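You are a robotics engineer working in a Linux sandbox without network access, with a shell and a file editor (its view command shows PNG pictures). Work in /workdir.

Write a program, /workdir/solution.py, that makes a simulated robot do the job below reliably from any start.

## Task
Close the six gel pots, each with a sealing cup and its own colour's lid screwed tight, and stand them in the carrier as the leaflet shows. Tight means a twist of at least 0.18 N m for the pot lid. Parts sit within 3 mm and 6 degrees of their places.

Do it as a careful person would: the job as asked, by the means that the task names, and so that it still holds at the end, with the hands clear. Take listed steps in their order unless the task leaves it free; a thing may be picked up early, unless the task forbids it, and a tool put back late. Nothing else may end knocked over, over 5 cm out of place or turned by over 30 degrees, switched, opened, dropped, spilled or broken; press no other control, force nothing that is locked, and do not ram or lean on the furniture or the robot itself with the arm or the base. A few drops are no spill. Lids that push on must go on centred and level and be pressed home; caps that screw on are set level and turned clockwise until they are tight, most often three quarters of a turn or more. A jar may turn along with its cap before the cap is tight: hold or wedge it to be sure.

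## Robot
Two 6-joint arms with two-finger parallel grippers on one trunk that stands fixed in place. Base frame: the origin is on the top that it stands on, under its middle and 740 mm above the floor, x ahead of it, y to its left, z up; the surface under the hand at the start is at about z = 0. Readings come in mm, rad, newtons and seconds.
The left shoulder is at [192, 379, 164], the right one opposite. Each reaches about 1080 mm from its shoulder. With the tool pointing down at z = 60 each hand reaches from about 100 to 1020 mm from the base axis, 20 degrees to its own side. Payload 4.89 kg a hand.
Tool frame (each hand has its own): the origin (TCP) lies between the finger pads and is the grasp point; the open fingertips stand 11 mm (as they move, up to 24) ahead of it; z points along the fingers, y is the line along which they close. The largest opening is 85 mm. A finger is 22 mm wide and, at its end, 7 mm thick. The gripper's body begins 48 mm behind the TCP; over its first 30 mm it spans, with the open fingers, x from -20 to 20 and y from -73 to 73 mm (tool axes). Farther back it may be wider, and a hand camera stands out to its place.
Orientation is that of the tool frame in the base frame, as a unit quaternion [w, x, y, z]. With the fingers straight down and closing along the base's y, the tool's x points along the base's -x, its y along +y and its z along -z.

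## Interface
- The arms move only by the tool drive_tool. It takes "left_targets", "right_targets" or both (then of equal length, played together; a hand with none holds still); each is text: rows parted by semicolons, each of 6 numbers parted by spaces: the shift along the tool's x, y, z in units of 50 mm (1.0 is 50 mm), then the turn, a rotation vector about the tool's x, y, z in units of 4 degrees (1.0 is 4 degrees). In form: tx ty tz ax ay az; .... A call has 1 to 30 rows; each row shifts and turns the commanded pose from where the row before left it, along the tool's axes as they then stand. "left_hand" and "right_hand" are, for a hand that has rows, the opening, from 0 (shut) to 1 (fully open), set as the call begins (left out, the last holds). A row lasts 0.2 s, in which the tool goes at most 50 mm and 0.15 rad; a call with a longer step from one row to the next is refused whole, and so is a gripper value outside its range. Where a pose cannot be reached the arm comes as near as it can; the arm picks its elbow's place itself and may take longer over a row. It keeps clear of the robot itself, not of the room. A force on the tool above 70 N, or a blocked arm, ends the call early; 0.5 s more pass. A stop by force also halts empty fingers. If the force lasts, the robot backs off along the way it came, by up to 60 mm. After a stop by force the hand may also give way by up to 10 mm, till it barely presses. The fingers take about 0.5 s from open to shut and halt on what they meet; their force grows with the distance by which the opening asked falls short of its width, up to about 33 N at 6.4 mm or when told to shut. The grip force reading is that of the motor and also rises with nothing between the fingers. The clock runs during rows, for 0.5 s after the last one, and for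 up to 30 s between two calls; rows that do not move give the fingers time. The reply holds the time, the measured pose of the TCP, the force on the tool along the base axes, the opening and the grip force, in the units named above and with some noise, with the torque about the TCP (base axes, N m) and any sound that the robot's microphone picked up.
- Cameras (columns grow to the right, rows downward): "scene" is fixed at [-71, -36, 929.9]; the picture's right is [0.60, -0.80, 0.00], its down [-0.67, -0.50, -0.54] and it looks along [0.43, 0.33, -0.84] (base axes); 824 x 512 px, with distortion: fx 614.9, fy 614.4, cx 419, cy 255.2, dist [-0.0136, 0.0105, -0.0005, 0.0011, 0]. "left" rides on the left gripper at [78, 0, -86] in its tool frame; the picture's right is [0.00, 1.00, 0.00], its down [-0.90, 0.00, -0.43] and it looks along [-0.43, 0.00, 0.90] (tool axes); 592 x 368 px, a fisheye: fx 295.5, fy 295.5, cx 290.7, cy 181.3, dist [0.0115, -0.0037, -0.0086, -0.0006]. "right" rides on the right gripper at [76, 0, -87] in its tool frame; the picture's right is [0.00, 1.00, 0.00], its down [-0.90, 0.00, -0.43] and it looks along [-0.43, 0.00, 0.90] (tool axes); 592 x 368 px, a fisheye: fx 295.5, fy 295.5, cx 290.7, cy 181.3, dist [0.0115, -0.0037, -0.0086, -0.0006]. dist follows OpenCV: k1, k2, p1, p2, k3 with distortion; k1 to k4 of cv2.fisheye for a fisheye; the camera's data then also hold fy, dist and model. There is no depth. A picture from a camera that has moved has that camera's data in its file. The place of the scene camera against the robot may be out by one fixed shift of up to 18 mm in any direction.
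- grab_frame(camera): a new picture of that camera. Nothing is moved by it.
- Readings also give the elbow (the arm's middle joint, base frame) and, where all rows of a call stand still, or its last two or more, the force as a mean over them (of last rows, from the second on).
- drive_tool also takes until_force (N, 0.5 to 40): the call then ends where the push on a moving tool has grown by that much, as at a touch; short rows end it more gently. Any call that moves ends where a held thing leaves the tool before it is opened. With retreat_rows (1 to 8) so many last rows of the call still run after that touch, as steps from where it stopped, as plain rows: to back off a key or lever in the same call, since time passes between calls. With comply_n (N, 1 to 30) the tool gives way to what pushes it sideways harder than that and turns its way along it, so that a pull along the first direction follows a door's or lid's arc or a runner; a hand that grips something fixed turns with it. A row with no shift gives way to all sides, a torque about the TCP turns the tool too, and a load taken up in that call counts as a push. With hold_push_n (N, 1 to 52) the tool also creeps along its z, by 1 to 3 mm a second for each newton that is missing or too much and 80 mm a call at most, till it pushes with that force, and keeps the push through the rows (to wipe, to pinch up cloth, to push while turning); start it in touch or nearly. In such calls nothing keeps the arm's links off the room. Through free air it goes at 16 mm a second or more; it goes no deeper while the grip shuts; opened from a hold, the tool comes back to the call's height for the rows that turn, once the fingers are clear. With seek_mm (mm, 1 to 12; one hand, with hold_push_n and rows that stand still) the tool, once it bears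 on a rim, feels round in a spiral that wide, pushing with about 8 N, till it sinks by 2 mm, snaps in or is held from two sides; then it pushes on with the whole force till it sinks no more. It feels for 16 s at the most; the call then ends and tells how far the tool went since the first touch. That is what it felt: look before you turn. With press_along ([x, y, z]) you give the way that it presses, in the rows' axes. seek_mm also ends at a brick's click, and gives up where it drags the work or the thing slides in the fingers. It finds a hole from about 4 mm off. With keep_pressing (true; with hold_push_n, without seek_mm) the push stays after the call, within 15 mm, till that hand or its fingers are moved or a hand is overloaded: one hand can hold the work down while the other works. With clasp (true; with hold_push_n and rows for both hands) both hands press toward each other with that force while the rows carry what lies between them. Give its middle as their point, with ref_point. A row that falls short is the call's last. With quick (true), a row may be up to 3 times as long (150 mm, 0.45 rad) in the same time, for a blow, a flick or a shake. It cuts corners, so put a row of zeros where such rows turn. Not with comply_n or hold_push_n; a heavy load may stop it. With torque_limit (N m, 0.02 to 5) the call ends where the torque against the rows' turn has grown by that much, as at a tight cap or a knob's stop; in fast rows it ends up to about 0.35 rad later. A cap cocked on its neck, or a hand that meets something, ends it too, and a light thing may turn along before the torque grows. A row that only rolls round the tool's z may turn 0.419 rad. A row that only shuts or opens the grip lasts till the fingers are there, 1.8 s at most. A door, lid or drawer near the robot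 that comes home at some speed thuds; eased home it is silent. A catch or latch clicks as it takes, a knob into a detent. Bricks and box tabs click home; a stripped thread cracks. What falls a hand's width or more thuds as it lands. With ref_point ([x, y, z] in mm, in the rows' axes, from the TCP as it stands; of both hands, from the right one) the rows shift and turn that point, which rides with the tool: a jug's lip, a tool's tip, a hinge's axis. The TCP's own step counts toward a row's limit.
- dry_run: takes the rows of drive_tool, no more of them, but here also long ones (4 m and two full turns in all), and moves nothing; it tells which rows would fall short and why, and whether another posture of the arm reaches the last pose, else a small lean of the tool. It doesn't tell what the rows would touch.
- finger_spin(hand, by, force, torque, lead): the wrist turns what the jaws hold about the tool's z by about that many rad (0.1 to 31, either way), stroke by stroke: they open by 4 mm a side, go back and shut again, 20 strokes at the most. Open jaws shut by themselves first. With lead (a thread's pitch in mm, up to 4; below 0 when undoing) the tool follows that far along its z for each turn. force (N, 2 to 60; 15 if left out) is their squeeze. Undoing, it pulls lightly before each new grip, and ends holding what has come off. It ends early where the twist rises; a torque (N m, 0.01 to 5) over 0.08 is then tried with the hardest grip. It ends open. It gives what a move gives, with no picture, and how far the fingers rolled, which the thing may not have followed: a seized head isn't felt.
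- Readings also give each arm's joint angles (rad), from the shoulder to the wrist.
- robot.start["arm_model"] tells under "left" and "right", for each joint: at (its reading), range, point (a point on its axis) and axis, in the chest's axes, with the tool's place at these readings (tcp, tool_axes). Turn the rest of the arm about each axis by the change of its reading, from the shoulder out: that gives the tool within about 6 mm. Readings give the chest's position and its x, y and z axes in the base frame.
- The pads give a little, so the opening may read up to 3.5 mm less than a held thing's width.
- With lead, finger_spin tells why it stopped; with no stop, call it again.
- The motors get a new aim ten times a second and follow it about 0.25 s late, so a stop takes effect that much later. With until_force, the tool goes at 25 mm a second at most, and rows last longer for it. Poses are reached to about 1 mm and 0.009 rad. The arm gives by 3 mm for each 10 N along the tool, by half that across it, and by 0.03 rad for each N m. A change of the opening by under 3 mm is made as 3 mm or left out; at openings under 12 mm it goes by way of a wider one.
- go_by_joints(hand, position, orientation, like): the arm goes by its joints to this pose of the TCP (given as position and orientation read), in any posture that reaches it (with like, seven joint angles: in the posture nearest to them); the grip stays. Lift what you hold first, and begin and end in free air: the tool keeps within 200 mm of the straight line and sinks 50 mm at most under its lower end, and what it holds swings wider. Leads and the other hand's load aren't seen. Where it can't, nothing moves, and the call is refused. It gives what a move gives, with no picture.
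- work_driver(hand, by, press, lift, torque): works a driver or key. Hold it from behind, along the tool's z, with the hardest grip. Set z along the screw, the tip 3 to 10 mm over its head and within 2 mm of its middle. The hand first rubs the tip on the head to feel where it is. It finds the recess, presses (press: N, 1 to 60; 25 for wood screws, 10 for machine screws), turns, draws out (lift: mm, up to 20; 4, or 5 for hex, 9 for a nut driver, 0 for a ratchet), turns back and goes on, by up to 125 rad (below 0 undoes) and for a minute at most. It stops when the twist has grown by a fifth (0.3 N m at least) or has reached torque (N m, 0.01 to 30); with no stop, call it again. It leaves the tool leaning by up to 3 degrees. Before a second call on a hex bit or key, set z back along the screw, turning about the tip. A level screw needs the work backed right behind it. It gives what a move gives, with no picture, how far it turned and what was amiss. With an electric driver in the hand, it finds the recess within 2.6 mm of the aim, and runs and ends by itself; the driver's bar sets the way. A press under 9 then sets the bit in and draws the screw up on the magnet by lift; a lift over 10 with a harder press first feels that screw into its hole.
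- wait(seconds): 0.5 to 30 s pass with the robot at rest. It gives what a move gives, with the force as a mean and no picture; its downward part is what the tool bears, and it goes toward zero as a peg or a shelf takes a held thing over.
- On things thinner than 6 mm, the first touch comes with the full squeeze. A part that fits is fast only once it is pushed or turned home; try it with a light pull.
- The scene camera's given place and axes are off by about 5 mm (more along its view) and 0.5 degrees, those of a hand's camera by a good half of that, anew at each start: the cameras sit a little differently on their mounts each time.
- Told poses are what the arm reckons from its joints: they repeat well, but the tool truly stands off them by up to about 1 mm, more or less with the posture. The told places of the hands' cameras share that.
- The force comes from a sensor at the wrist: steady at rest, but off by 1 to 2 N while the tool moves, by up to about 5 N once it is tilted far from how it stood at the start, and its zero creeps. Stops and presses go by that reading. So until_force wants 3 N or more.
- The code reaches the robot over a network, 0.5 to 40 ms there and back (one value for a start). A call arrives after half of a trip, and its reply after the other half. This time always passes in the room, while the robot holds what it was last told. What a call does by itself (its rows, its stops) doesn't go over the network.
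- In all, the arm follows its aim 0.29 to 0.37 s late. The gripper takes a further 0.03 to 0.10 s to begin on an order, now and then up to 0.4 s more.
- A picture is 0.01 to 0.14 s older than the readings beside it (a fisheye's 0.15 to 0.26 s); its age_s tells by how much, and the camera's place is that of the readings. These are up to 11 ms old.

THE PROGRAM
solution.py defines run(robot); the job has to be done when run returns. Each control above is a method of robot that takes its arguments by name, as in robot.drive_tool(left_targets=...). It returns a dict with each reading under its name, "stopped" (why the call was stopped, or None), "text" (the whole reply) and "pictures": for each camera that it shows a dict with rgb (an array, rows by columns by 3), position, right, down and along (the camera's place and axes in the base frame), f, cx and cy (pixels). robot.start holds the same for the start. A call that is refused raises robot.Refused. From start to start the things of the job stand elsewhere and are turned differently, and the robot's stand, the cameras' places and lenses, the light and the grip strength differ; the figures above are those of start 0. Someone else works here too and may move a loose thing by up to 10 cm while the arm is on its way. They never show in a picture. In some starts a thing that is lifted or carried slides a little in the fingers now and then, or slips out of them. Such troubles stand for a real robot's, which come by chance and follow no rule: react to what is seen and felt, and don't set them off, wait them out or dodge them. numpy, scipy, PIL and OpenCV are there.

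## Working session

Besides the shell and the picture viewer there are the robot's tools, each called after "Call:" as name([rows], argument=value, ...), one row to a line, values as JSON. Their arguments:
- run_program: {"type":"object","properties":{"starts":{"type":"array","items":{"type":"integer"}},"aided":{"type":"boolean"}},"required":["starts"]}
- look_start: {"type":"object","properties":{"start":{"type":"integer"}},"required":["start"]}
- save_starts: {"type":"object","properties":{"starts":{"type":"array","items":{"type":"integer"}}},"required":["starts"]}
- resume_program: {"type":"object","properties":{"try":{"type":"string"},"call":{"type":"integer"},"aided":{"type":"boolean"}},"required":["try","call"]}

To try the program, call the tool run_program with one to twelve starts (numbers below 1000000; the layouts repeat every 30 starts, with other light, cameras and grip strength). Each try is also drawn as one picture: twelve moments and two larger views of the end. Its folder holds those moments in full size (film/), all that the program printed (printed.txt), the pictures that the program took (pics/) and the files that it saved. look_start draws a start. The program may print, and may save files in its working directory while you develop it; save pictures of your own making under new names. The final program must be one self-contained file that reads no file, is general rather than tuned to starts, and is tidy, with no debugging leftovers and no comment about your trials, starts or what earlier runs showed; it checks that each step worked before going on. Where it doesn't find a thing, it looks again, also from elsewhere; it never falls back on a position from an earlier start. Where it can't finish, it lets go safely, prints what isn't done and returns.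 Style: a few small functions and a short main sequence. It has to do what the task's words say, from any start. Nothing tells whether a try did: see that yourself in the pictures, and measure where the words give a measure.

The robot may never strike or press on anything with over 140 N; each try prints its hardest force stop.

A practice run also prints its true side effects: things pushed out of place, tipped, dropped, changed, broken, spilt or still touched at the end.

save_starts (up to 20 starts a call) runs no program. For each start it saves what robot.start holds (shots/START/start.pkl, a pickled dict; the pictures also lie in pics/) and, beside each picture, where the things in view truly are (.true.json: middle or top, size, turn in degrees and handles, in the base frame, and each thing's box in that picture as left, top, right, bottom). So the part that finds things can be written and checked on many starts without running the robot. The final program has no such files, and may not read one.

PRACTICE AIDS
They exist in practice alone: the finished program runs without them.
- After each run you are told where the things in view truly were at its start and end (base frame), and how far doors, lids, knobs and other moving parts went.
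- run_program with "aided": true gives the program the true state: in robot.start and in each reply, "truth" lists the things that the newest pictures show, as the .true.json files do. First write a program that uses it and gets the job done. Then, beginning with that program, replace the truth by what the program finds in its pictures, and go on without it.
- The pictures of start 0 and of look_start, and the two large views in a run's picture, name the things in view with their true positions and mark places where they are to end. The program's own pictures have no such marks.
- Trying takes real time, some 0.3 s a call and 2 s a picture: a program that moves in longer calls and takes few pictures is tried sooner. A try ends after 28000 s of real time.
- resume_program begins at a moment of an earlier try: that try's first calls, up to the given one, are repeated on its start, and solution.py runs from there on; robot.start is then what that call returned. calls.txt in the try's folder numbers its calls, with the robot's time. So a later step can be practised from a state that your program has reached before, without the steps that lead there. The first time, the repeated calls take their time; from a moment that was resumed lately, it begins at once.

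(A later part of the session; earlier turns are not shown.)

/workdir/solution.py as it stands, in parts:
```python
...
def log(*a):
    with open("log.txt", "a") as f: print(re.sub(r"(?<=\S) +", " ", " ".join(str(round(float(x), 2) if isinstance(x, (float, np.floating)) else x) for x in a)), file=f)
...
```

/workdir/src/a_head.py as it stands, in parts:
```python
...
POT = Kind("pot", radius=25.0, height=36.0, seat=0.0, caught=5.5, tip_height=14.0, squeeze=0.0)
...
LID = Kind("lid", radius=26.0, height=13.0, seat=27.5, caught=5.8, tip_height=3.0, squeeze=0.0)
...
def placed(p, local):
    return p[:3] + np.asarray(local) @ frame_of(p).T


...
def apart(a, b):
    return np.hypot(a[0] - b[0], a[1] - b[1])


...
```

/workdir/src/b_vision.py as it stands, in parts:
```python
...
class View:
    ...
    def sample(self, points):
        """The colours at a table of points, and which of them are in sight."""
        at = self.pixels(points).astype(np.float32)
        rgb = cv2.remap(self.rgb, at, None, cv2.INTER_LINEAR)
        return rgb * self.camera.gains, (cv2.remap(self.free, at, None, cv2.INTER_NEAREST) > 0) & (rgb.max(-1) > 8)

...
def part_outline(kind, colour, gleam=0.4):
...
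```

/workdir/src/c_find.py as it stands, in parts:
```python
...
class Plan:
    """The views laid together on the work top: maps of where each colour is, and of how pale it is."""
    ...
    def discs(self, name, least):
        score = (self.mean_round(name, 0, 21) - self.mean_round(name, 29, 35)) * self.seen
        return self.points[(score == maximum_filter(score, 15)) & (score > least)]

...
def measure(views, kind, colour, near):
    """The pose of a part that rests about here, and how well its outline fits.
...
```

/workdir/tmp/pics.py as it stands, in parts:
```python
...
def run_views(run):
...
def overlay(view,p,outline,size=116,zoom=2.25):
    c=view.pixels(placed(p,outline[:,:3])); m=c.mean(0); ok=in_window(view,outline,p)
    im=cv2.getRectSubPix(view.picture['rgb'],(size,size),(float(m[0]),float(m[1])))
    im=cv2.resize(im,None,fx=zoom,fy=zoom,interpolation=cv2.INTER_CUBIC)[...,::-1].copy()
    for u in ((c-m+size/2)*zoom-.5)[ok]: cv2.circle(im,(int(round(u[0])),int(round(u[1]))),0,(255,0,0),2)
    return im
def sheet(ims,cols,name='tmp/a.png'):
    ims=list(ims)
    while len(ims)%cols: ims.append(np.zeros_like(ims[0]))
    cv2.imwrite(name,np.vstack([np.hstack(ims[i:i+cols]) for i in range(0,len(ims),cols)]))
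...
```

Call:
run_program(starts=[120,121,122,125,129,136,141,144,146,130,133,134], aided=true)

```text
start 120: the program ran to its end; ended at 1152 s after 728 calls; force stops 0; side effects: none; picture: runs/024_start120/film.png
truly, at the start (base frame, mm): peach gel pot middle [475.0, 536.0, 26.0], turned -27.0 degrees; sealing cup middle [226.0, 482.0, 12.0], turned 17.0 degrees; peach gel pot middle [375.0, 550.0, 26.0], turned -90.0 degrees; sealing cup middle [285.0, 7.0, 12.0], turned -4.0 degrees; lime gel pot middle [493.0, 616.0, 26.0], turned 161.0 degrees; sealing cup middle [220.0, 566.0, 12.0], turned -21.0 degrees; lime gel pot middle [375.0, 480.0, 26.0], turned -115.0 degrees; sealing cup middle [292.0, -75.0, 9.0], turned -87.0 degrees; plum gel pot middle [539.0, 727.0, 18.0], turned 133.0 degrees; sealing cup middle [256.0, 645.0, 12.0], turned -155.0 degrees; plum gel pot middle [375.0, 620.0, 26.0], turned -65.0 degrees; sealing cup middle [206.0, 44.0, 12.0], turned -175.0 degrees; pot lid middle [450.0, 50.0, 15.0], turned -90.0 degrees; pot lid middle [375.0, -20.0, 15.0], turned -90.0 degrees; pot lid middle [489.0, 129.0, 15.0], turned -51.0 degrees; pot lid middle [375.0, 50.0, 15.0], turned -90.0 degrees
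truly, at the end (base frame, mm): peach gel pot middle [339.0, 379.0, 32.0], turned -29.0 degrees; peach gel pot middle [416.0, 377.0, 32.0], turned -41.0 degrees; lime gel pot middle [339.0, 300.0, 32.0], turned 162.0 degrees; lime gel pot middle [416.0, 299.0, 32.0], turned -57.0 degrees; plum gel pot middle [338.0, 222.0, 32.0], turned 129.0 degrees; plum gel pot middle [415.0, 221.0, 32.0], turned -68.0 degrees; pot lid middle [416.0, 377.0, 48.0], turned 179.0 degrees; pot lid middle [339.0, 379.0, 48.0], turned 174.0 degrees; pot lid middle [416.0, 299.0, 48.0], turned -134.0 degrees; pot lid middle [339.0, 300.0, 48.0], turned -140.0 degrees; pot lid middle [338.0, 222.0, 48.0], turned -126.0 degrees; pot lid middle [415.0, 221.0, 48.0], turned -142.0 degrees; pot carrier middle [370.0, 300.0, 16.0], turned -90.0 degrees; body gel board middle [360.0, 300.0, 4.0], turned -90.0 degrees; leaflet middle [642.0, 312.0, 133.0], turned -89.0 degrees

start 121: the program ran to its end; ended at 1091 s after 728 calls; force stops 0; side effects: none; picture: runs/024_start121/film.png
truly, at the start (base frame, mm): peach gel pot middle [450.0, 480.0, 26.0], turned -115.0 degrees; sealing cup middle [212.0, 603.0, 12.0], turned -78.0 degrees; peach gel pot middle [375.0, 550.0, 26.0], turned -90.0 degrees; sealing cup middle [208.0, 28.0, 12.0], turned -92.0 degrees; lime gel pot middle [504.0, 700.0, 18.0], turned -42.0 degrees; sealing cup middle [284.0, 548.0, 12.0], turned 136.0 degrees; lime gel pot middle [375.0, 480.0, 26.0], turned -115.0 degrees; sealing cup middle [277.0, 90.0, 12.0], turned -89.0 degrees; plum gel pot middle [469.0, 594.0, 26.0], turned -165.0 degrees; sealing cup middle [216.0, 506.0, 12.0], turned -88.0 degrees; plum gel pot middle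 [375.0, 620.0, 26.0], turned -65.0 degrees; sealing cup middle [229.0, -41.0, 12.0], turned -50.0 degrees; pot lid middle [450.0, 50.0, 15.0], turned -90.0 degrees; pot lid middle [375.0, -20.0, 15.0], turned -90.0 degrees; pot lid middle [450.0, 120.0, 15.0], turned -90.0 degrees; pot lid middle [375.0, 50.0, 15.0], turned -90.0 degrees
truly, at the end (base frame, mm): peach gel pot middle [418.0, 379.0, 32.0], turned -118.0 degrees; peach gel pot middle [339.0, 380.0, 32.0], turned -50.0 degrees; lime gel pot middle [340.0, 301.0, 32.0], turned -43.0 degrees; lime gel pot middle [417.0, 301.0, 32.0], turned -70.0 degrees; plum gel pot middle [418.0, 223.0, 32.0], turned -158.0 degrees; plum gel pot middle [339.0, 222.0, 32.0], turned -69.0 degrees; pot lid middle [418.0, 379.0, 48.0], turned 173.0 degrees; pot lid middle [339.0, 380.0, 48.0], turned 171.0 degrees; pot lid middle [417.0, 301.0, 48.0], turned -139.0 degrees; pot lid middle [340.0, 301.0, 48.0], turned -140.0 degrees; pot lid middle [339.0, 222.0, 48.0], turned -36.0 degrees; pot lid middle [418.0, 223.0, 48.0], turned -133.0 degrees; pot carrier middle [371.0, 301.0, 16.0], turned -90.0 degrees; body gel board middle [360.0, 300.0, 4.0], turned -90.0 degrees; leaflet middle [637.0, 284.0, 133.0], turned -90.0 degrees

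start 122: the program ran to its end; ended at 1081 s after 708 calls; force stops 0; side effects: none; picture: runs/024_start122/film.png
truly, at the start (base frame, mm): peach gel pot middle [450.0, 480.0, 26.0], turned -115.0 degrees; sealing cup middle [212.0, 546.0, 12.0], turned -8.0 degrees; peach gel pot middle [375.0, 550.0, 26.0], turned -90.0 degrees; sealing cup middle [203.0, 82.0, 12.0], turned 72.0 degrees; lime gel pot middle [505.0, 605.0, 26.0], turned -48.0 degrees; sealing cup middle [296.0, 556.0, 12.0], turned 95.0 degrees; lime gel pot middle [375.0, 480.0, 26.0], turned -115.0 degrees; sealing cup middle [298.0, 69.0, 12.0], turned -90.0 degrees; plum gel pot middle [460.0, 735.0, 18.0], turned -107.0 degrees; sealing cup middle [275.0, 641.0, 12.0], turned -60.0 degrees; plum gel pot middle [375.0, 620.0, 26.0], turned -65.0 degrees; sealing cup middle [215.0, -46.0, 12.0], turned -45.0 degrees; pot lid middle [443.0, -67.0, 13.0], turned -136.0 degrees; pot lid middle [298.0, -78.0, 11.0], turned -84.0 degrees; pot lid middle [483.0, 129.0, 15.0], turned -163.0 degrees; pot lid middle [375.0, 50.0, 15.0], turned -90.0 degrees
truly, at the end (base frame, mm): peach gel pot middle [418.0, 378.0, 32.0], turned -117.0 degrees; peach gel pot middle [340.0, 379.0, 32.0], turned -41.0 degrees; lime gel pot middle [340.0, 300.0, 32.0], turned -46.0 degrees; lime gel pot middle [418.0, 300.0, 32.0], turned -75.0 degrees; plum gel pot middle [340.0, 222.0, 32.0], turned -105.0 degrees; plum gel pot middle [418.0, 222.0, 32.0], turned -66.0 degrees; pot lid middle [418.0, 378.0, 48.0], turned 129.0 degrees; pot lid middle [340.0, 379.0, 48.0], turned -175.0 degrees; pot lid middle [418.0, 300.0, 48.0], turned 99.0 degrees; pot lid middle [340.0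, 300.0, 48.0], turned 172.0 degrees; pot lid middle [340.0, 222.0, 48.0], turned 85.0 degrees; pot lid middle [418.0, 222.0, 48.0], turned -138.0 degrees; pot carrier middle [371.0, 300.0, 16.0], turned -90.0 degrees; body gel board middle [360.0, 300.0, 4.0], turned -90.0 degrees; leaflet middle [646.0, 313.0, 133.0], turned -89.0 degrees

start 125: the program ran to its end; ended at 1227 s after 795 calls; force stops 0; side effects: none; picture: runs/024_start125/film.png
truly, at the start (base frame, mm): peach gel pot middle [499.0, 423.0, 26.0], turned -92.0 degrees; sealing cup middle [197.0, 484.0, 11.0], turned -125.0 degrees; peach gel pot middle [375.0, 550.0, 26.0], turned -90.0 degrees; sealing cup middle [225.0, 102.0, 12.0], turned 128.0 degrees; lime gel pot middle [540.0, 620.0, 22.0], turned 164.0 degrees; sealing cup middle [211.0, 562.0, 12.0], turned 155.0 degrees; lime gel pot middle [375.0, 480.0, 26.0], turned -115.0 degrees; sealing cup middle [305.0, 118.0, 12.0], turned -29.0 degrees; plum gel pot middle [486.0, 737.0, 18.0], turned 65.0 degrees; sealing cup middle [274.0, 638.0, 12.0], turned -127.0 degrees; plum gel pot middle [375.0, 620.0, 26.0], turned -65.0 degrees; sealing cup middle [267.0, -31.0, 12.0], turned -10.0 degrees; pot lid middle [531.0, 28.0, 12.0], turned -107.0 degrees; pot lid middle [347.0, -65.0, 13.0], turned -118.0 degrees; pot lid middle [450.0, 120.0, 15.0], turned -90.0 degrees; pot lid middle [375.0, 50.0, 15.0], turned -90.0 degrees
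truly, at the end (base frame, mm): peach gel pot middle [417.0, 380.0, 32.0], turned -84.0 degrees; peach gel pot middle [341.0, 378.0, 32.0], turned -48.0 degrees; lime gel pot middle [340.0, 301.0, 32.0], turned 171.0 degrees; lime gel pot middle [418.0, 300.0, 32.0], turned -73.0 degrees; plum gel pot middle [339.0, 223.0, 32.0], turned 60.0 degrees; plum gel pot middle [418.0, 222.0, 32.0], turned -68.0 degrees; pot lid middle [417.0, 380.0, 48.0], turned 168.0 degrees; pot lid middle [341.0, 378.0, 48.0], turned 146.0 degrees; pot lid middle [418.0, 300.0, 48.0], turned 173.0 degrees; pot lid middle [340.0, 301.0, 48.0], turned -179.0 degrees; pot lid middle [339.0, 223.0, 48.0], turned -157.0 degrees; pot lid middle [418.0, 222.0, 48.0], turned -142.0 degrees; pot carrier middle [371.0, 301.0, 16.0], turned -90.0 degrees; body gel board middle [360.0, 300.0, 4.0], turned -90.0 degrees; leaflet middle [644.0, 299.0, 133.0], turned -88.0 degrees

start 129: the program ran to its end; ended at 1170 s after 742 calls; force stops 0; side effects: none; picture: runs/024_start129/film.png
truly, at the start (base frame, mm): peach gel pot middle [537.0, 558.0, 23.0], turned -32.0 degrees; sealing cup middle [225.0, 591.0, 12.0], turned 63.0 degrees; peach gel pot middle [375.0, 550.0, 26.0], turned -90.0 degrees; sealing cup middle [217.0, 103.0, 12.0], turned -164.0 degrees; lime gel pot middle [483.0, 640.0, 26.0], turned 22.0 degrees; sealing cup middle [252.0, 488.0, 12.0], turned -146.0 degrees; lime gel pot middle [375.0, 480.0, 26.0], turned -115.0 degrees; sealing cup middle [250.0, 24.0, 12.0], turned -93.0 degrees; plum gel pot middle [450.0, 550.0, 26.0], turned -90.0 degrees; sealing cup middle [298.0, 597.0, 12.0], turned -90.0 degrees; plum gel pot middle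 [375.0, 620.0, 26.0], turned -65.0 degrees; sealing cup middle [264.0, -63.0, 11.0], turned -158.0 degrees; pot lid middle [450.0, 50.0, 15.0], turned -90.0 degrees; pot lid middle [375.0, -20.0, 15.0], turned -90.0 degrees; pot lid middle [474.0, 123.0, 15.0], turned -7.0 degrees; pot lid middle [375.0, 50.0, 15.0], turned -90.0 degrees
truly, at the end (base frame, mm): peach gel pot middle [339.0, 380.0, 32.0], turned -33.0 degrees; peach gel pot middle [418.0, 379.0, 32.0], turned -47.0 degrees; lime gel pot middle [339.0, 302.0, 32.0], turned 34.0 degrees; lime gel pot middle [418.0, 301.0, 32.0], turned -72.0 degrees; plum gel pot middle [417.0, 223.0, 32.0], turned -89.0 degrees; plum gel pot middle [339.0, 223.0, 32.0], turned -61.0 degrees; pot lid middle [418.0, 379.0, 48.0], turned 174.0 degrees; pot lid middle [339.0, 380.0, 48.0], turned 174.0 degrees; pot lid middle [418.0, 301.0, 48.0], turned -118.0 degrees; pot lid middle [339.0, 302.0, 48.0], turned -134.0 degrees; pot lid middle [339.0, 223.0, 48.0], turned -151.0 degrees; pot lid middle [417.0, 223.0, 48.0], turned -139.0 degrees; pot carrier middle [371.0, 301.0, 16.0], turned -90.0 degrees; body gel board middle [360.0, 300.0, 4.0], turned -90.0 degrees; leaflet middle [635.0, 300.0, 133.0], turned -90.0 degrees

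start 136: the program ran to its end; ended at 1137 s after 723 calls; force stops 0; side effects: none; picture: runs/024_start136/film.png
truly, at the start (base frame, mm): peach gel pot middle [450.0, 480.0, 26.0], turned -115.0 degrees; sealing cup middle [294.0, 492.0, 12.0], turned -15.0 degrees; peach gel pot middle [375.0, 550.0, 26.0], turned -90.0 degrees; sealing cup middle [298.0, 135.0, 12.0], turned -90.0 degrees; lime gel pot middle [495.0, 723.0, 18.0], turned -112.0 degrees; sealing cup middle [204.0, 441.0, 12.0], turned 137.0 degrees; lime gel pot middle [375.0, 480.0, 26.0], turned -115.0 degrees; sealing cup middle [287.0, 17.0, 12.0], turned -95.0 degrees; plum gel pot middle [479.0, 607.0, 26.0], turned -134.0 degrees; sealing cup middle [253.0, 617.0, 12.0], turned -170.0 degrees; plum gel pot middle [375.0, 620.0, 26.0], turned -65.0 degrees; sealing cup middle [204.0, -27.0, 12.0], turned 109.0 degrees; pot lid middle [450.0, 50.0, 15.0], turned -90.0 degrees; pot lid middle [375.0, -20.0, 15.0], turned -90.0 degrees; pot lid middle [492.0, 133.0, 15.0], turned -4.0 degrees; pot lid middle [375.0, 50.0, 15.0], turned -90.0 degrees
truly, at the end (base frame, mm): peach gel pot middle [339.0, 378.0, 32.0], turned -165.0 degrees; peach gel pot middle [417.0, 377.0, 32.0], turned -36.0 degrees; lime gel pot middle [339.0, 299.0, 32.0], turned -109.0 degrees; lime gel pot middle [417.0, 299.0, 32.0], turned -68.0 degrees; plum gel pot middle [338.0, 221.0, 32.0], turned -135.0 degrees; plum gel pot middle [416.0, 221.0, 32.0], turned -68.0 degrees; pot lid middle [417.0, 377.0, 48.0], turned -173.0 degrees; pot lid middle [339.0, 378.0, 48.0], turned 173.0 degrees; pot lid middle [417.0, 299.0, 48.0], turned -99.0 degrees; pot lid middle [339.0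, 299.0, 48.0], turned -134.0 degrees; pot lid middle [338.0, 221.0, 48.0], turned -136.0 degrees; pot lid middle [416.0, 221.0, 48.0], turned -141.0 degrees; pot carrier middle [370.0, 300.0, 16.0], turned -90.0 degrees; body gel board middle [360.0, 300.0, 4.0], turned -90.0 degrees; leaflet middle [633.0, 434.0, 133.0], turned -86.0 degrees

start 141: the program ran to its end; ended at 1173 s after 731 calls; force stops 0; side effects: none; picture: runs/024_start141/film.png
truly, at the start (base frame, mm): peach gel pot middle [450.0, 480.0, 26.0], turned -115.0 degrees; sealing cup middle [225.0, 463.0, 12.0], turned -20.0 degrees; peach gel pot middle [375.0, 550.0, 26.0], turned -90.0 degrees; sealing cup middle [239.0, -65.0, 11.0], turned -158.0 degrees; lime gel pot middle [495.0, 682.0, 22.0], turned -10.0 degrees; sealing cup middle [298.0, 531.0, 12.0], turned -90.0 degrees; lime gel pot middle [375.0, 480.0, 26.0], turned -115.0 degrees; sealing cup middle [237.0, 103.0, 12.0], turned -135.0 degrees; plum gel pot middle [587.0, 613.0, 18.0], turned -29.0 degrees; sealing cup middle [241.0, 603.0, 12.0], turned -59.0 degrees; plum gel pot middle [365.0, 675.0, 23.0], turned -114.0 degrees; sealing cup middle [217.0, 10.0, 12.0], turned 71.0 degrees; pot lid middle [450.0, 50.0, 15.0], turned -90.0 degrees; pot lid middle [375.0, -20.0, 15.0], turned -90.0 degrees; pot lid middle [450.0, 120.0, 15.0], turned -90.0 degrees; pot lid middle [375.0, 50.0, 15.0], turned -90.0 degrees
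truly, at the end (base frame, mm): peach gel pot middle [416.0, 378.0, 32.0], turned -105.0 degrees; peach gel pot middle [338.0, 379.0, 32.0], turned -92.0 degrees; lime gel pot middle [338.0, 300.0, 32.0], turned -8.0 degrees; lime gel pot middle [416.0, 299.0, 32.0], turned -62.0 degrees; plum gel pot middle [416.0, 221.0, 32.0], turned -25.0 degrees; pot lid middle [416.0, 378.0, 48.0], turned -174.0 degrees; pot lid middle [338.0, 379.0, 48.0], turned 174.0 degrees; pot lid middle [416.0, 299.0, 48.0], turned -131.0 degrees; pot lid middle [338.0, 300.0, 48.0], turned -139.0 degrees; pot lid middle [338.0, 221.0, 48.0], turned -56.0 degrees; pot lid middle [416.0, 221.0, 48.0], turned 179.0 degrees; pot carrier middle [370.0, 300.0, 16.0], turned -90.0 degrees; body gel board middle [360.0, 300.0, 4.0], turned -90.0 degrees; leaflet middle [643.0, 330.0, 133.0], turned -89.0 degrees

start 144: the program ran to its end; ended at 1143 s after 743 calls; force stops 0; side effects: none; picture: runs/024_start144/film.png
truly, at the start (base frame, mm): peach gel pot middle [486.0, 475.0, 26.0], turned 124.0 degrees; sealing cup middle [228.0, 477.0, 12.0], turned -104.0 degrees; peach gel pot middle [375.0, 550.0, 26.0], turned -90.0 degrees; sealing cup middle [298.0, 135.0, 12.0], turned -90.0 degrees; lime gel pot middle [465.0, 737.0, 18.0], turned -32.0 degrees; sealing cup middle [298.0, 531.0, 12.0], turned -90.0 degrees; lime gel pot middle [375.0, 480.0, 26.0], turned -115.0 degrees; sealing cup middle [231.0, 119.0, 12.0], turned 157.0 degrees; plum gel pot middle [450.0, 550.0, 26.0], turned -90.0 degrees; sealing cup middle [281.0, 667.0, 10.0], turned 35.0 degrees; plum gel pot middle [375.0, 620.0, 26.0], turned -65.0 degrees; sealing cup middle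 [198.0, -4.0, 12.0], turned -1.0 degrees; pot lid middle [475.0, 26.0, 15.0], turned 38.0 degrees; pot lid middle [275.0, -78.0, 11.0], turned -124.0 degrees; pot lid middle [475.0, 133.0, 15.0], turned 8.0 degrees; pot lid middle [375.0, 50.0, 15.0], turned -90.0 degrees
truly, at the end (base frame, mm): peach gel pot middle [418.0, 379.0, 32.0], turned 124.0 degrees; peach gel pot middle [339.0, 380.0, 32.0], turned -44.0 degrees; lime gel pot middle [340.0, 302.0, 32.0], turned -23.0 degrees; lime gel pot middle [418.0, 300.0, 32.0], turned -66.0 degrees; plum gel pot middle [417.0, 222.0, 32.0], turned -88.0 degrees; plum gel pot middle [340.0, 224.0, 32.0], turned -64.0 degrees; pot lid middle [418.0, 379.0, 48.0], turned -54.0 degrees; pot lid middle [339.0, 380.0, 48.0], turned 145.0 degrees; pot lid middle [418.0, 300.0, 48.0], turned -77.0 degrees; pot lid middle [340.0, 302.0, 48.0], turned -175.0 degrees; pot lid middle [340.0, 224.0, 48.0], turned -49.0 degrees; pot lid middle [417.0, 222.0, 48.0], turned -137.0 degrees; pot carrier middle [371.0, 301.0, 16.0], turned -90.0 degrees; body gel board middle [360.0, 300.0, 4.0], turned -90.0 degrees; leaflet middle [635.0, 289.0, 133.0], turned -89.0 degrees

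start 146: the program ran to its end; ended at 1160 s after 744 calls; force stops 0; side effects: none; picture: runs/024_start146/film.png
truly, at the start (base frame, mm): peach gel pot middle [456.0, 500.0, 26.0], turned -111.0 degrees; sealing cup middle [213.0, 487.0, 12.0], turned -43.0 degrees; peach gel pot middle [369.0, 562.0, 26.0], turned -137.0 degrees; sealing cup middle [270.0, -52.0, 12.0], turned 116.0 degrees; lime gel pot middle [593.0, 648.0, 18.0], turned 0.0 degrees; sealing cup middle [298.0, 531.0, 12.0], turned -90.0 degrees; lime gel pot middle [375.0, 480.0, 26.0], turned -115.0 degrees; sealing cup middle [264.0, 90.0, 12.0], turned 66.0 degrees; plum gel pot middle [494.0, 593.0, 26.0], turned -113.0 degrees; sealing cup middle [228.0, 585.0, 12.0], turned -5.0 degrees; plum gel pot middle [353.0, 676.0, 23.0], turned -13.0 degrees; sealing cup middle [233.0, 180.0, 12.0], turned -113.0 degrees; pot lid middle [529.0, -43.0, 12.0], turned -99.0 degrees; pot lid middle [252.0, -142.0, 7.0], turned 135.0 degrees; pot lid middle [450.0, 120.0, 15.0], turned -90.0 degrees; pot lid middle [375.0, 50.0, 15.0], turned -90.0 degrees
truly, at the end (base frame, mm): peach gel pot middle [415.0, 379.0, 32.0], turned -113.0 degrees; peach gel pot middle [337.0, 379.0, 32.0], turned -140.0 degrees; lime gel pot middle [338.0, 301.0, 32.0], turned -3.0 degrees; lime gel pot middle [415.0, 301.0, 32.0], turned -116.0 degrees; plum gel pot middle [416.0, 224.0, 32.0], turned -110.0 degrees; plum gel pot middle [337.0, 223.0, 32.0], turned -15.0 degrees; pot lid middle [337.0, 379.0, 48.0], turned 164.0 degrees; pot lid middle [415.0, 379.0, 48.0], turned 40.0 degrees; pot lid middle [415.0, 301.0, 48.0], turned 176.0 degrees; pot lid middle [338.0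, 301.0, 48.0], turned 173.0 degrees; pot lid middle [337.0, 223.0, 48.0], turned 90.0 degrees; pot lid middle [416.0, 224.0, 48.0], turned -139.0 degrees; pot carrier middle [370.0, 301.0, 16.0], turned -90.0 degrees; body gel board middle [360.0, 300.0, 4.0], turned -90.0 degrees; leaflet middle [643.0, 358.0, 133.0], turned -90.0 degrees

start 130: the program ran to its end; ended at 1121 s after 745 calls; force stops 0; side effects: none; picture: runs/024_start130/film.png
truly, at the start (base frame, mm): peach gel pot middle [531.0, 473.0, 24.0], turned -37.0 degrees; sealing cup middle [230.0, 398.0, 12.0], turned -163.0 degrees; peach gel pot middle [375.0, 450.0, 26.0], turned -90.0 degrees; sealing cup middle [225.0, -104.0, 12.0], turned -99.0 degrees; lime gel pot middle [453.0, 558.0, 26.0], turned -97.0 degrees; sealing cup middle [233.0, 546.0, 12.0], turned -99.0 degrees; lime gel pot middle [375.0, 380.0, 26.0], turned -115.0 degrees; sealing cup middle [215.0, 42.0, 12.0], turned 42.0 degrees; plum gel pot middle [450.0, 450.0, 26.0], turned -90.0 degrees; sealing cup middle [304.0, 401.0, 12.0], turned -84.0 degrees; plum gel pot middle [375.0, 520.0, 26.0], turned -65.0 degrees; sealing cup middle [299.0, 27.0, 12.0], turned -13.0 degrees; pot lid middle [450.0, -50.0, 15.0], turned -90.0 degrees; pot lid middle [193.0, -203.0, 7.0], turned -168.0 degrees; pot lid middle [480.0, 27.0, 15.0], turned 59.0 degrees; pot lid middle [375.0, -50.0, 15.0], turned -90.0 degrees
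truly, at the end (base frame, mm): peach gel pot middle [339.0, 278.0, 32.0], turned -40.0 degrees; peach gel pot middle [417.0, 277.0, 32.0], turned -46.0 degrees; lime gel pot middle [338.0, 200.0, 32.0], turned -102.0 degrees; lime gel pot middle [417.0, 199.0, 32.0], turned -59.0 degrees; plum gel pot middle [416.0, 121.0, 32.0], turned -92.0 degrees; plum gel pot middle [337.0, 122.0, 32.0], turned -71.0 degrees; pot lid middle [417.0, 277.0, 48.0], turned 177.0 degrees; pot lid middle [339.0, 278.0, 48.0], turned 94.0 degrees; pot lid middle [417.0, 199.0, 48.0], turned -28.0 degrees; pot lid middle [338.0, 200.0, 48.0], turned 173.0 degrees; pot lid middle [337.0, 122.0, 48.0], turned -117.0 degrees; pot lid middle [416.0, 121.0, 48.0], turned -141.0 degrees; pot carrier middle [370.0, 200.0, 16.0], turned -90.0 degrees; body gel board middle [360.0, 200.0, 4.0], turned -90.0 degrees; leaflet middle [643.0, 205.0, 133.0], turned -89.0 degrees

start 133: the program ran to its end; ended at 1157 s after 719 calls; force stops 0; side effects: none; picture: runs/024_start133/film.png
truly, at the start (base frame, mm): peach gel pot middle [463.0, 472.0, 26.0], turned -96.0 degrees; sealing cup middle [298.0, 465.0, 12.0], turned -90.0 degrees; peach gel pot middle [375.0, 550.0, 26.0], turned -90.0 degrees; sealing cup middle [292.0, 99.0, 12.0], turned 177.0 degrees; lime gel pot middle [502.0, 630.0, 26.0], turned 82.0 degrees; sealing cup middle [242.0, 546.0, 12.0], turned 66.0 degrees; lime gel pot middle [375.0, 480.0, 26.0], turned -115.0 degrees; sealing cup middle [302.0, -63.0, 11.0], turned 0.0 degrees; plum gel pot middle [425.0, 760.0, 18.0], turned -86.0 degrees; sealing cup middle [236.0, 636.0, 12.0], turned 46.0 degrees; plum gel pot middle [375.0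, 620.0, 26.0], turned -65.0 degrees; sealing cup middle [223.0, 97.0, 12.0], turned -129.0 degrees; pot lid middle [450.0, 50.0, 15.0], turned -90.0 degrees; pot lid middle [385.0, -54.0, 15.0], turned -100.0 degrees; pot lid middle [450.0, 120.0, 15.0], turned -90.0 degrees; pot lid middle [375.0, 50.0, 15.0], turned -90.0 degrees
truly, at the end (base frame, mm): peach gel pot middle [418.0, 379.0, 32.0], turned -93.0 degrees; peach gel pot middle [341.0, 378.0, 32.0], turned -48.0 degrees; lime gel pot middle [340.0, 300.0, 32.0], turned 91.0 degrees; lime gel pot middle [419.0, 301.0, 32.0], turned -58.0 degrees; plum gel pot middle [340.0, 222.0, 32.0], turned -82.0 degrees; plum gel pot middle [418.0, 223.0, 32.0], turned -62.0 degrees; pot lid middle [418.0, 379.0, 48.0], turned 173.0 degrees; pot lid middle [341.0, 378.0, 48.0], turned 165.0 degrees; pot lid middle [419.0, 301.0, 48.0], turned -128.0 degrees; pot lid middle [340.0, 300.0, 48.0], turned -175.0 degrees; pot lid middle [340.0, 222.0, 48.0], turned 1.0 degrees; pot lid middle [418.0, 223.0, 48.0], turned -136.0 degrees; pot carrier middle [372.0, 301.0, 16.0], turned -90.0 degrees; body gel board middle [361.0, 300.0, 4.0], turned -90.0 degrees; leaflet middle [637.0, 321.0, 133.0], turned -89.0 degrees

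start 134: the program ran to its end; ended at 1133 s after 756 calls; force stops 0; side effects: none; picture: runs/024_start134/film.png
truly, at the start (base frame, mm): peach gel pot middle [498.0, 441.0, 26.0], turned 179.0 degrees; sealing cup middle [237.0, 643.0, 12.0], turned -83.0 degrees; peach gel pot middle [375.0, 550.0, 26.0], turned -90.0 degrees; sealing cup middle [223.0, 185.0, 12.0], turned -100.0 degrees; lime gel pot middle [603.0, 672.0, 18.0], turned 87.0 degrees; sealing cup middle [233.0, 465.0, 12.0], turned -7.0 degrees; lime gel pot middle [375.0, 480.0, 26.0], turned -115.0 degrees; sealing cup middle [293.0, -39.0, 12.0], turned -113.0 degrees; plum gel pot middle [534.0, 583.0, 23.0], turned 23.0 degrees; sealing cup middle [232.0, 547.0, 12.0], turned -78.0 degrees; plum gel pot middle [358.0, 651.0, 26.0], turned -22.0 degrees; sealing cup middle [201.0, -9.0, 12.0], turned 13.0 degrees; pot lid middle [456.0, -68.0, 13.0], turned -177.0 degrees; pot lid middle [258.0, -130.0, 7.0], turned -36.0 degrees; pot lid middle [450.0, 120.0, 15.0], turned -90.0 degrees; pot lid middle [375.0, 50.0, 15.0], turned -90.0 degrees
truly, at the end (base frame, mm): peach gel pot middle [416.0, 377.0, 32.0], turned -175.0 degrees; peach gel pot middle [338.0, 377.0, 32.0], turned -91.0 degrees; lime gel pot middle [339.0, 299.0, 32.0], turned 90.0 degrees; lime gel pot middle [417.0, 300.0, 32.0], turned -61.0 degrees; plum gel pot middle [339.0, 222.0, 32.0], turned 22.0 degrees; plum gel pot middle [417.0, 222.0, 32.0], turned -22.0 degrees; pot lid middle [338.0, 377.0, 48.0], turned 88.0 degrees; pot lid middle [416.0, 377.0, 48.0], turned -125.0 degrees; pot lid middle [417.0, 300.0, 48.0], turned 174.0 degrees; pot lid middle [339.0, 299.0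, 48.0], turned 178.0 degrees; pot lid middle [339.0, 222.0, 48.0], turned -154.0 degrees; pot lid middle [417.0, 222.0, 48.0], turned -112.0 degrees; pot carrier middle [371.0, 300.0, 16.0], turned -90.0 degrees; body gel board middle [360.0, 300.0, 4.0], turned -90.0 degrees; leaflet middle [635.0, 300.0, 133.0], turned -90.0 degrees
```

```bash
cd /workdir; cat runs/024_*/printed.txt; grep -h "SETBACK" runs/024_*/log.txt | sed -e 's/\[.*//' -e 's/lime \|plum \|peach //' | sort | uniq -c | sort -rn; grep -n "SETBACK\|!stop\|missed\|SOUND" runs/024_*/log.txt | grep -v "stood level" | cut -c1-170; grep -h survey runs/024_*/log.txt | sort | uniq -c; python - <<'EOF'
import glob,re,numpy as np
np.set_printoptions(precision=2,suppress=True,linewidth=200)
R={}
for f in sorted(glob.glob('runs/024_*/log.txt')):
    prev=''
    for l in open(f):
        w=l.split()
        if w[0]=='probe':
            a=[np.array([float(x) for x in m.split()]) for m in re.findall(r"\[([-\d. e]+)\]",l)]
            sh=float(l.split(']')[1].split()[0]); low=[float(x) for x in re.search(r"\[([-\d. e]+)\]",prev).group(1).split()][2]
            R.setdefault(w[1],[]).append([*a[0],sh,low,low+a[0][2]])
        prev=l
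for k,v in R.items():
    v=np.array(v); print(k,len(v),'mean',v.mean(0),'sd',v.std(0),'min',v.min(0),'max',v.max(0))
EOF
tail -8 runs/024_start141/log.txt | cut -c1-200
```

```text
     27 SETBACK the white cup has to be stood level and taken afresh 
     14 SETBACK the lid has to be stood level and taken afresh 
      7 SETBACK the pot has to be stood level and taken afresh 
      4 SETBACK the white cup isn't where it was 
      3 SETBACK the pot isn't where it was 
      3 SETBACK the fingers missed the pot 
      2 SETBACK the pot slipped out of the fingers 
      2 SETBACK the fingers missed the white cup 
      1 SETBACK the lid slipped out of the fingers 
      1 SETBACK the lid isn't where it was 
runs/024_start121/log.txt:34:SETBACK the fingers missed the plum pot [375.4 619.5 137.8] 61.2
runs/024_start121/log.txt:35:SETBACK the plum pot isn't where it was [357. 565.5 149.6] 85.1
runs/024_start125/log.txt:28:  !stop stopped in row 5 (left hand): the held thing left the tool; the commanded pose is now the measured one [487.5 736.1 80.4] 11.6
runs/024_start125/log.txt:29:SETBACK the plum pot slipped out of the fingers [487.5 736.1 80.4] 11.6
runs/024_start125/log.txt:66:  missed [0.1 0.4 0.3] 42.9 
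runs/024_start125/log.txt:67:SETBACK the fingers missed the white cup [268.3 -31.8 79.1] 56.7
runs/024_start125/log.txt:68:SETBACK the white cup isn't where it was [215.7 -6.2 149.7] 84.8
runs/024_start125/log.txt:89:SETBACK the white cup isn't where it was [ 480.6 -301.8 150. ] 85.3
runs/024_start130/log.txt:63:  missed [-0.1 -0.1 0.3] 42.4 
runs/024_start130/log.txt:64:SETBACK the fingers missed the white cup [ 225.2 -103.9 79.2] 57.3
runs/024_start130/log.txt:65:SETBACK the white cup isn't where it was [176.6 -72.1 149.7] 85.1
runs/024_start130/log.txt:166:  !stop stopped in row 6 (left hand): the held thing left the tool; the commanded pose is now the measured one [454.7 -69.6 76.1] 15.2
runs/024_start130/log.txt:167:SETBACK the plum lid slipped out of the fingers [454.7 -69.6 76.1] 15.2
runs/024_start134/log.txt:4:SETBACK the fingers missed the lime pot [375.9 479.4 138.4] 61.1
runs/024_start134/log.txt:5:SETBACK the lime pot isn't where it was [338.2 435.3 149.8] 85.3
runs/024_start136/log.txt:10:SETBACK the fingers missed the peach pot [448.8 480.1 138.4] 61.2
runs/024_start136/log.txt:11:SETBACK the peach pot isn't where it was [410.3 436.9 150.3] 85.0
runs/024_start136/log.txt:82:SETBACK the white cup isn't where it was [ 480.5 -292.4 149.8] 85.0
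runs/024_start144/log.txt:108:SETBACK the plum lid isn't where it was [312.1 116.8 150.3] 84.7
runs/024_start146/log.txt:10:  !stop stopped in row 5 (left hand): the held thing left the tool; the commanded pose is now the measured one [455. 499.2 88.6] 2.2
runs/024_start146/log.txt:11:SETBACK the peach pot slipped out of the fingers [455. 499.2 88.6] 2.2
      1 survey [6, 5, 6]
      2 survey [6, 6, 5]
      6 survey [6, 6, 6]
      2 survey [6, 7, 6]
      1 survey [7, 6, 5]
pot 72 mean [0.   0.05 0.06 0.98 0.64 0.69] sd [0.   0.21 0.32 0.05 0.56 0.54] min [ 0.   -0.5  -0.7   0.67 -0.5  -0.3 ] max [0.  0.5 0.9 1.  2.  2.3]
cup 72 mean [-0.08  0.    0.07  0.99  4.81  4.87] sd [0.23 0.23 0.29 0.01 0.99 0.97] min [-0.6  -0.7  -0.5   0.95  3.1   3.3 ] max [0.6 0.4 1.3 1.  6.4 6.6]
lid 72 mean [-0.27 -0.02  0.32  0.99  3.45  3.77] sd [0.43 0.2  0.57 0.02 0.35 0.45] min [-1.1 -0.5 -2.3  0.9  2.8  2.2] max [1.3 0.5 1.6 1.  4.5 5. ]
  seen 2 plum 1 [337.3 221.5] -hole [ 0.1 -0. ] 1.0 cup[337. 222. 47.] pot[337. 221. 32.]
  lowered [ 0. -0.1 3.1] [-0.4 -0.6 0.4] ): the force on the too
  probe lid [ 0. -0.5 0.8] 1.0 cup[337. 222. 47.] pot[337. 221. 32.] [337.3 221.5 51.1]
  creep [0.5 0. 0. ]
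    twist 0.12 [-2.1 -2.7 9.1] by 240 at [ 0.6 0.2 -2.2] [-1.3 -3.3 9.9] cup[338. 222. 47.]y-91 pot[337. 222. 32.]y-116
    twist 0.2 [-1. -0.4 24.2] by 216 at [ 1.3 -0.2 -2. ] [ 0.9 -1.2 1. ] d): the torque grew by cup[338. 222. 47.]y-92 pot[338. 222. 32.]y-117
    twist 0.27 [-1.6 -1.1 24.6] by 1 at [ 0.4 -0.3 -0.2] [-0.5 -1. 1.1] ): the torque grew by t cup[338. 221. 47.]y-92 pot[338. 221. 32.]y-117
  seen 3 plum 1 [337.7 220.9] -hole [ 0.3 -0.8] 1.0 cup[338. 221. 47.] pot[338. 221. 32.]
```

View /workdir/runs/024_start141/film.png

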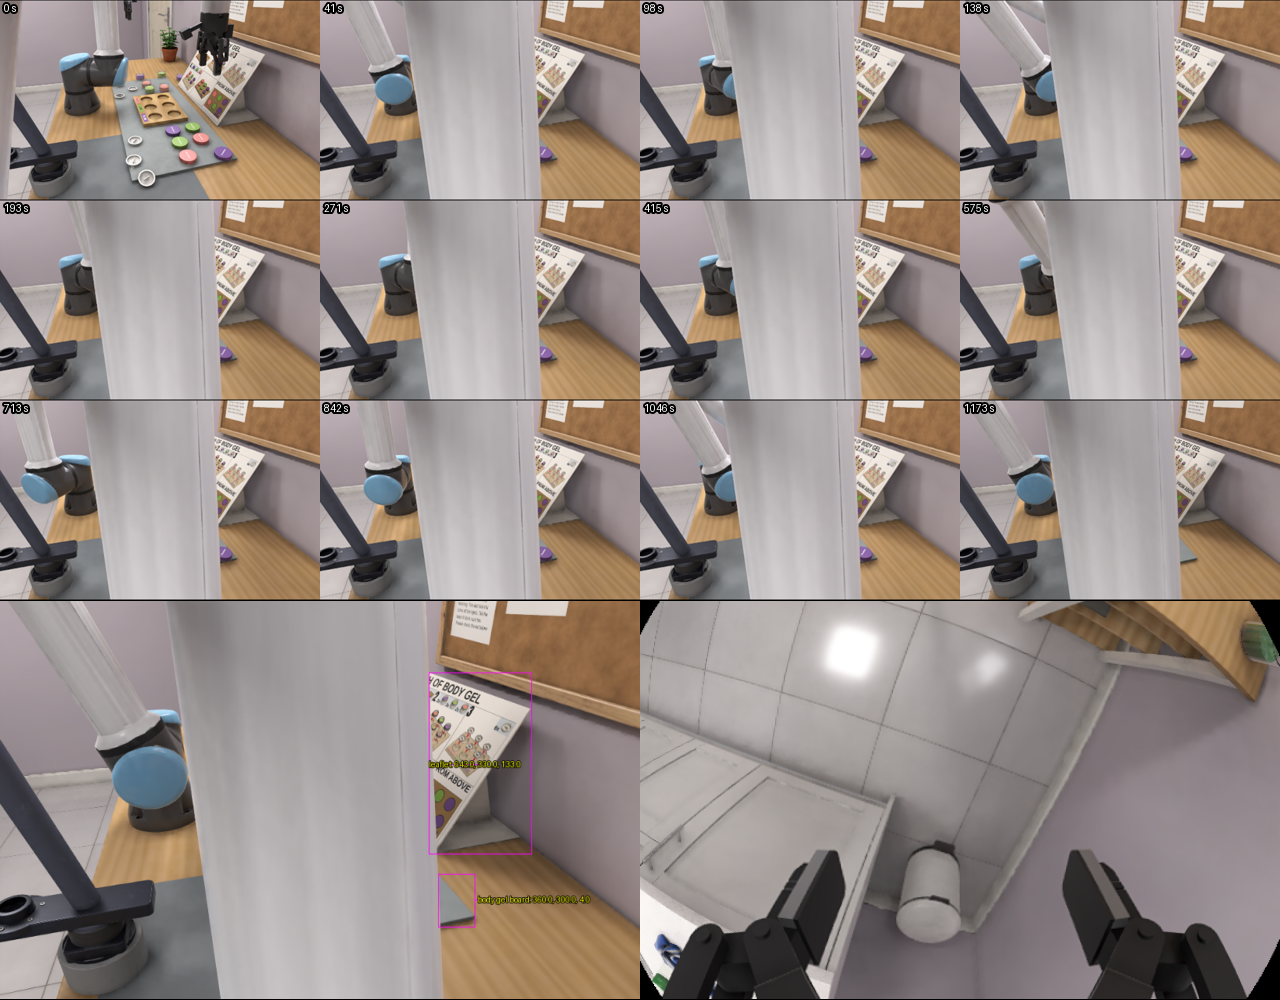

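```bash
cd /workdir && sed -n 64,71p runs/024_start125/log.txt | cut -c1-170; echo; sed -n 61,68p runs/024_start130/log.txt | cut -c1-170; python tmp/pics.py 024_start125 267 -31;  python tmp/pics.py 024_start130 225 -104; python tmp/pics.py 024_start125 480 -300; python tmp/pics.py 024_start144 375 120
```

```text
  seen 2 lime 1 [339.2 300.5] -hole [1. 0.6] 1.0 cup[338. 301. 47.] pot[338. 300. 32.]
grasp white cup [267.9 -31.9 8. ] [0. 0.] att [0. 0. 0.] 1.0 cup[267. -31. 12.]
  missed [0.1 0.4 0.3] 42.9 
SETBACK the fingers missed the white cup [268.3 -31.8 79.1] 56.7
SETBACK the white cup isn't where it was [215.7 -6.2 149.7] 84.8
grasp white cup [283.7 48.9 8. ] [0. 0.] att [0. 0. 0.] 1.0 cup[283. 50. 12.]
  in hand [-0.1 -0.4 0.1] 0.94 true cup[456. 222. 84.] [457.6 222.1 83.9] 44.3
  seen 1 plum 0 [416. 221.3] -hole [-0. -0.4] 1.0 pot[415. 221. 32.]

  seen 2 lime 1 [337. 200.2] -hole [-0.3 -0.1] 1.0 pot[337. 200. 32.] cup[337. 200. 47.]
grasp white cup [ 225.3 -103.7 8. ] [0. 0.] att [0. 0. 0.] 1.0 cup[ 225. -104. 12.]
  missed [-0.1 -0.1 0.3] 42.4 
SETBACK the fingers missed the white cup [ 225.2 -103.9 79.2] 57.3
SETBACK the white cup isn't where it was [176.6 -72.1 149.7] 85.1
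grasp white cup [ 322.4 -121. 8. ] [0. 0.] att [0. 0. 0.] 1.0 cup[ 322. -121. 12.]
  in hand [ 0.1 0.5 -0.1] 0.95 true cup[456. 122. 83.] [456.5 122.1 82.5] 44.8
  seen 1 plum 0 [415. 122.5] -hole [-0.2 0.4] 1.0 pot[415. 123. 32.]
293:[288,29,151] 295:[208,-9,150] 298:[268,-31,84] 306:[298,31,150] 308:[216,-6,150] 310:[278,97,151] 312:[201,51,150] 315:[284,48,84] 604:[313,55,150] 720:[362,-3,149] 722:[285,-48,151] 725:[349,-66,81] 738:[287,19,150] 741:[344,0,82]
281:[253,-48,150] 283:[168,-76,151] 286:[226,-103,84] 294:[263,-44,150] 296:[177,-72,150] 298:[321,-72,150] 300:[240,-111,150] 303:[322,-121,85] 586:[312,-38,150] 688:[229,-150,150] 690:[139,-167,150] 693:[193,-203,74]
385:[549,-242,152] 387:[481,-301,150]
126:[456,221,105] 132:[415,222,50] 151:[380,223,106] 157:[337,222,50] 161:[380,221,106] 188:[302,198,150] 193:[298,134,83] 292:[456,220,105] 297:[414,222,73] 329:[380,224,107] 334:[340,223,74] 349:[380,222,106] 351:[380,222,107] 458:[374,182,150] 460:[312,117,150] 463:[469,200,150] 465:[418,126,150] 468:[475,132,81] 514:[373,184,150] 516:[312,118,150] 519:[375,120,82] 532:[419,223,69] 567:[379,112,151] 569:[310,53,149] 572:[375,49,82] 618:[472,89,150] 620:[410,23,150] 685:[465,69,150] 687:[399,6,150] 697:[380,222,106] 702:[340,222,69] 733:[381,223,106] 750:[358,68,150] 755:[339,1,81]
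```

```bash
cd /workdir && sed -n 298,306p runs/024_start125/calls.txt | cut -c1-150; python - <<'EOF'
import cv2,numpy as np
fs=['024_start125/pics/298','024_start125/pics/306','024_start125/pics/385','024_start125/pics/387','024_start144/pics/458','024_start144/pics/460']
ims=[cv2.imread(f'runs/{f}_left.png') for f in fs]
cv2.imwrite('tmp/a.png',np.vstack([np.hstack(ims[i:i+2]) for i in (0,2,4)]))
EOF
```

```text
298 413.5 s drive_tool
299 414.8 s drive_tool
300 416.6 s drive_tool
301 417.9 s drive_tool
302 419.1 s drive_tool
303 420.0 s drive_tool
304 421.7 s drive_tool
305 421.7 s grab_frame
306 423.2 s drive_tool
```

View /workdir/tmp/a.png

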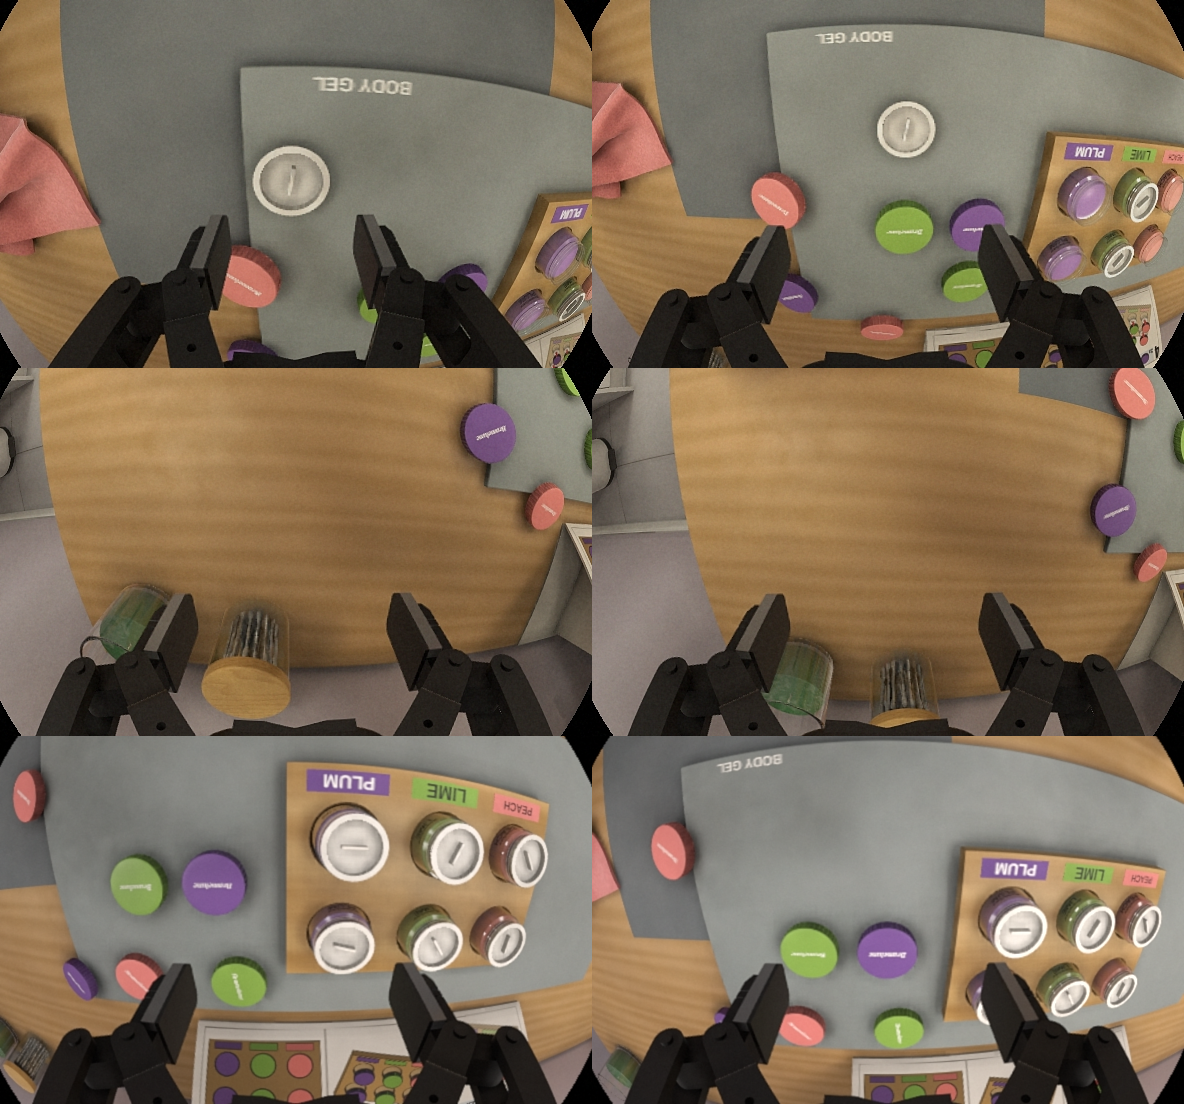

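```bash
cd /workdir && cat > tmp/lidmiss.py <<'EOF'
import sys
sys.path.insert(0,'/workdir/tmp')
from pics import *
def letter(views,p):
    strips = np.array([[(x, y, LID.height) for x in np.linspace(-11, 11, 12)] for y in (0, -7, 7)])
    points = np.concatenate([placed(np.r_[p[:3], yaw, p[4:]], strips) for yaw in np.arange(0, np.pi, 0.15)])
    paler = []
    for view in views:
        rgb, _ = view.sample(points)
        pale = np.median(rgb.min(2) / (rgb.max(2) + 1), axis=1).reshape(-1, 3)
        paler.append(pale[:, 0] - pale[:, 1:].max(1))
    return np.median(paler, axis=0).max()
if __name__=='__main__':
  ims=[]
  for run,xy,keys,col in (('024_start144',(375,120),(458,460),'plum'),('024_start144',(375,120),(514,516),'plum')):
    cam,V=run_views(run); views=[V[k] for k in keys]
    plan=Plan(views,18.0)
    pts=[p for p in plan.discs(col,0.3) if apart(p,xy)<40]
    for pt in pts:
        p,sh=measure(views,LID,col,pt); print(run,keys,pt,p,sh,letter(views,p),measure(views,POT,col,pt))
        ims+=[overlay(v,p,part_outline(LID,col)) for v in views]
  sheet(ims,4)
EOF
python tmp/lidmiss.py
```

```text
024_start144 (458, 460) [374. 118.  18.] [375.59 118.59   8.     0.     0.     0.  ] 0.7153846153846154 0.27895463 (array([378.79, 115.97,   2.96,   0.  ,  -0.3 ,  -0.24]), np.float64(0.543859649122807))
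024_start144 (514, 516) [374. 118.  18.] [375.46 118.55   8.     0.     0.     0.  ] 0.8538461538461538 0.2928814 (array([379.43, 117.57,   6.67,   0.  ,  -0.12,  -0.43]), np.float64(0.5299145299145299))
```

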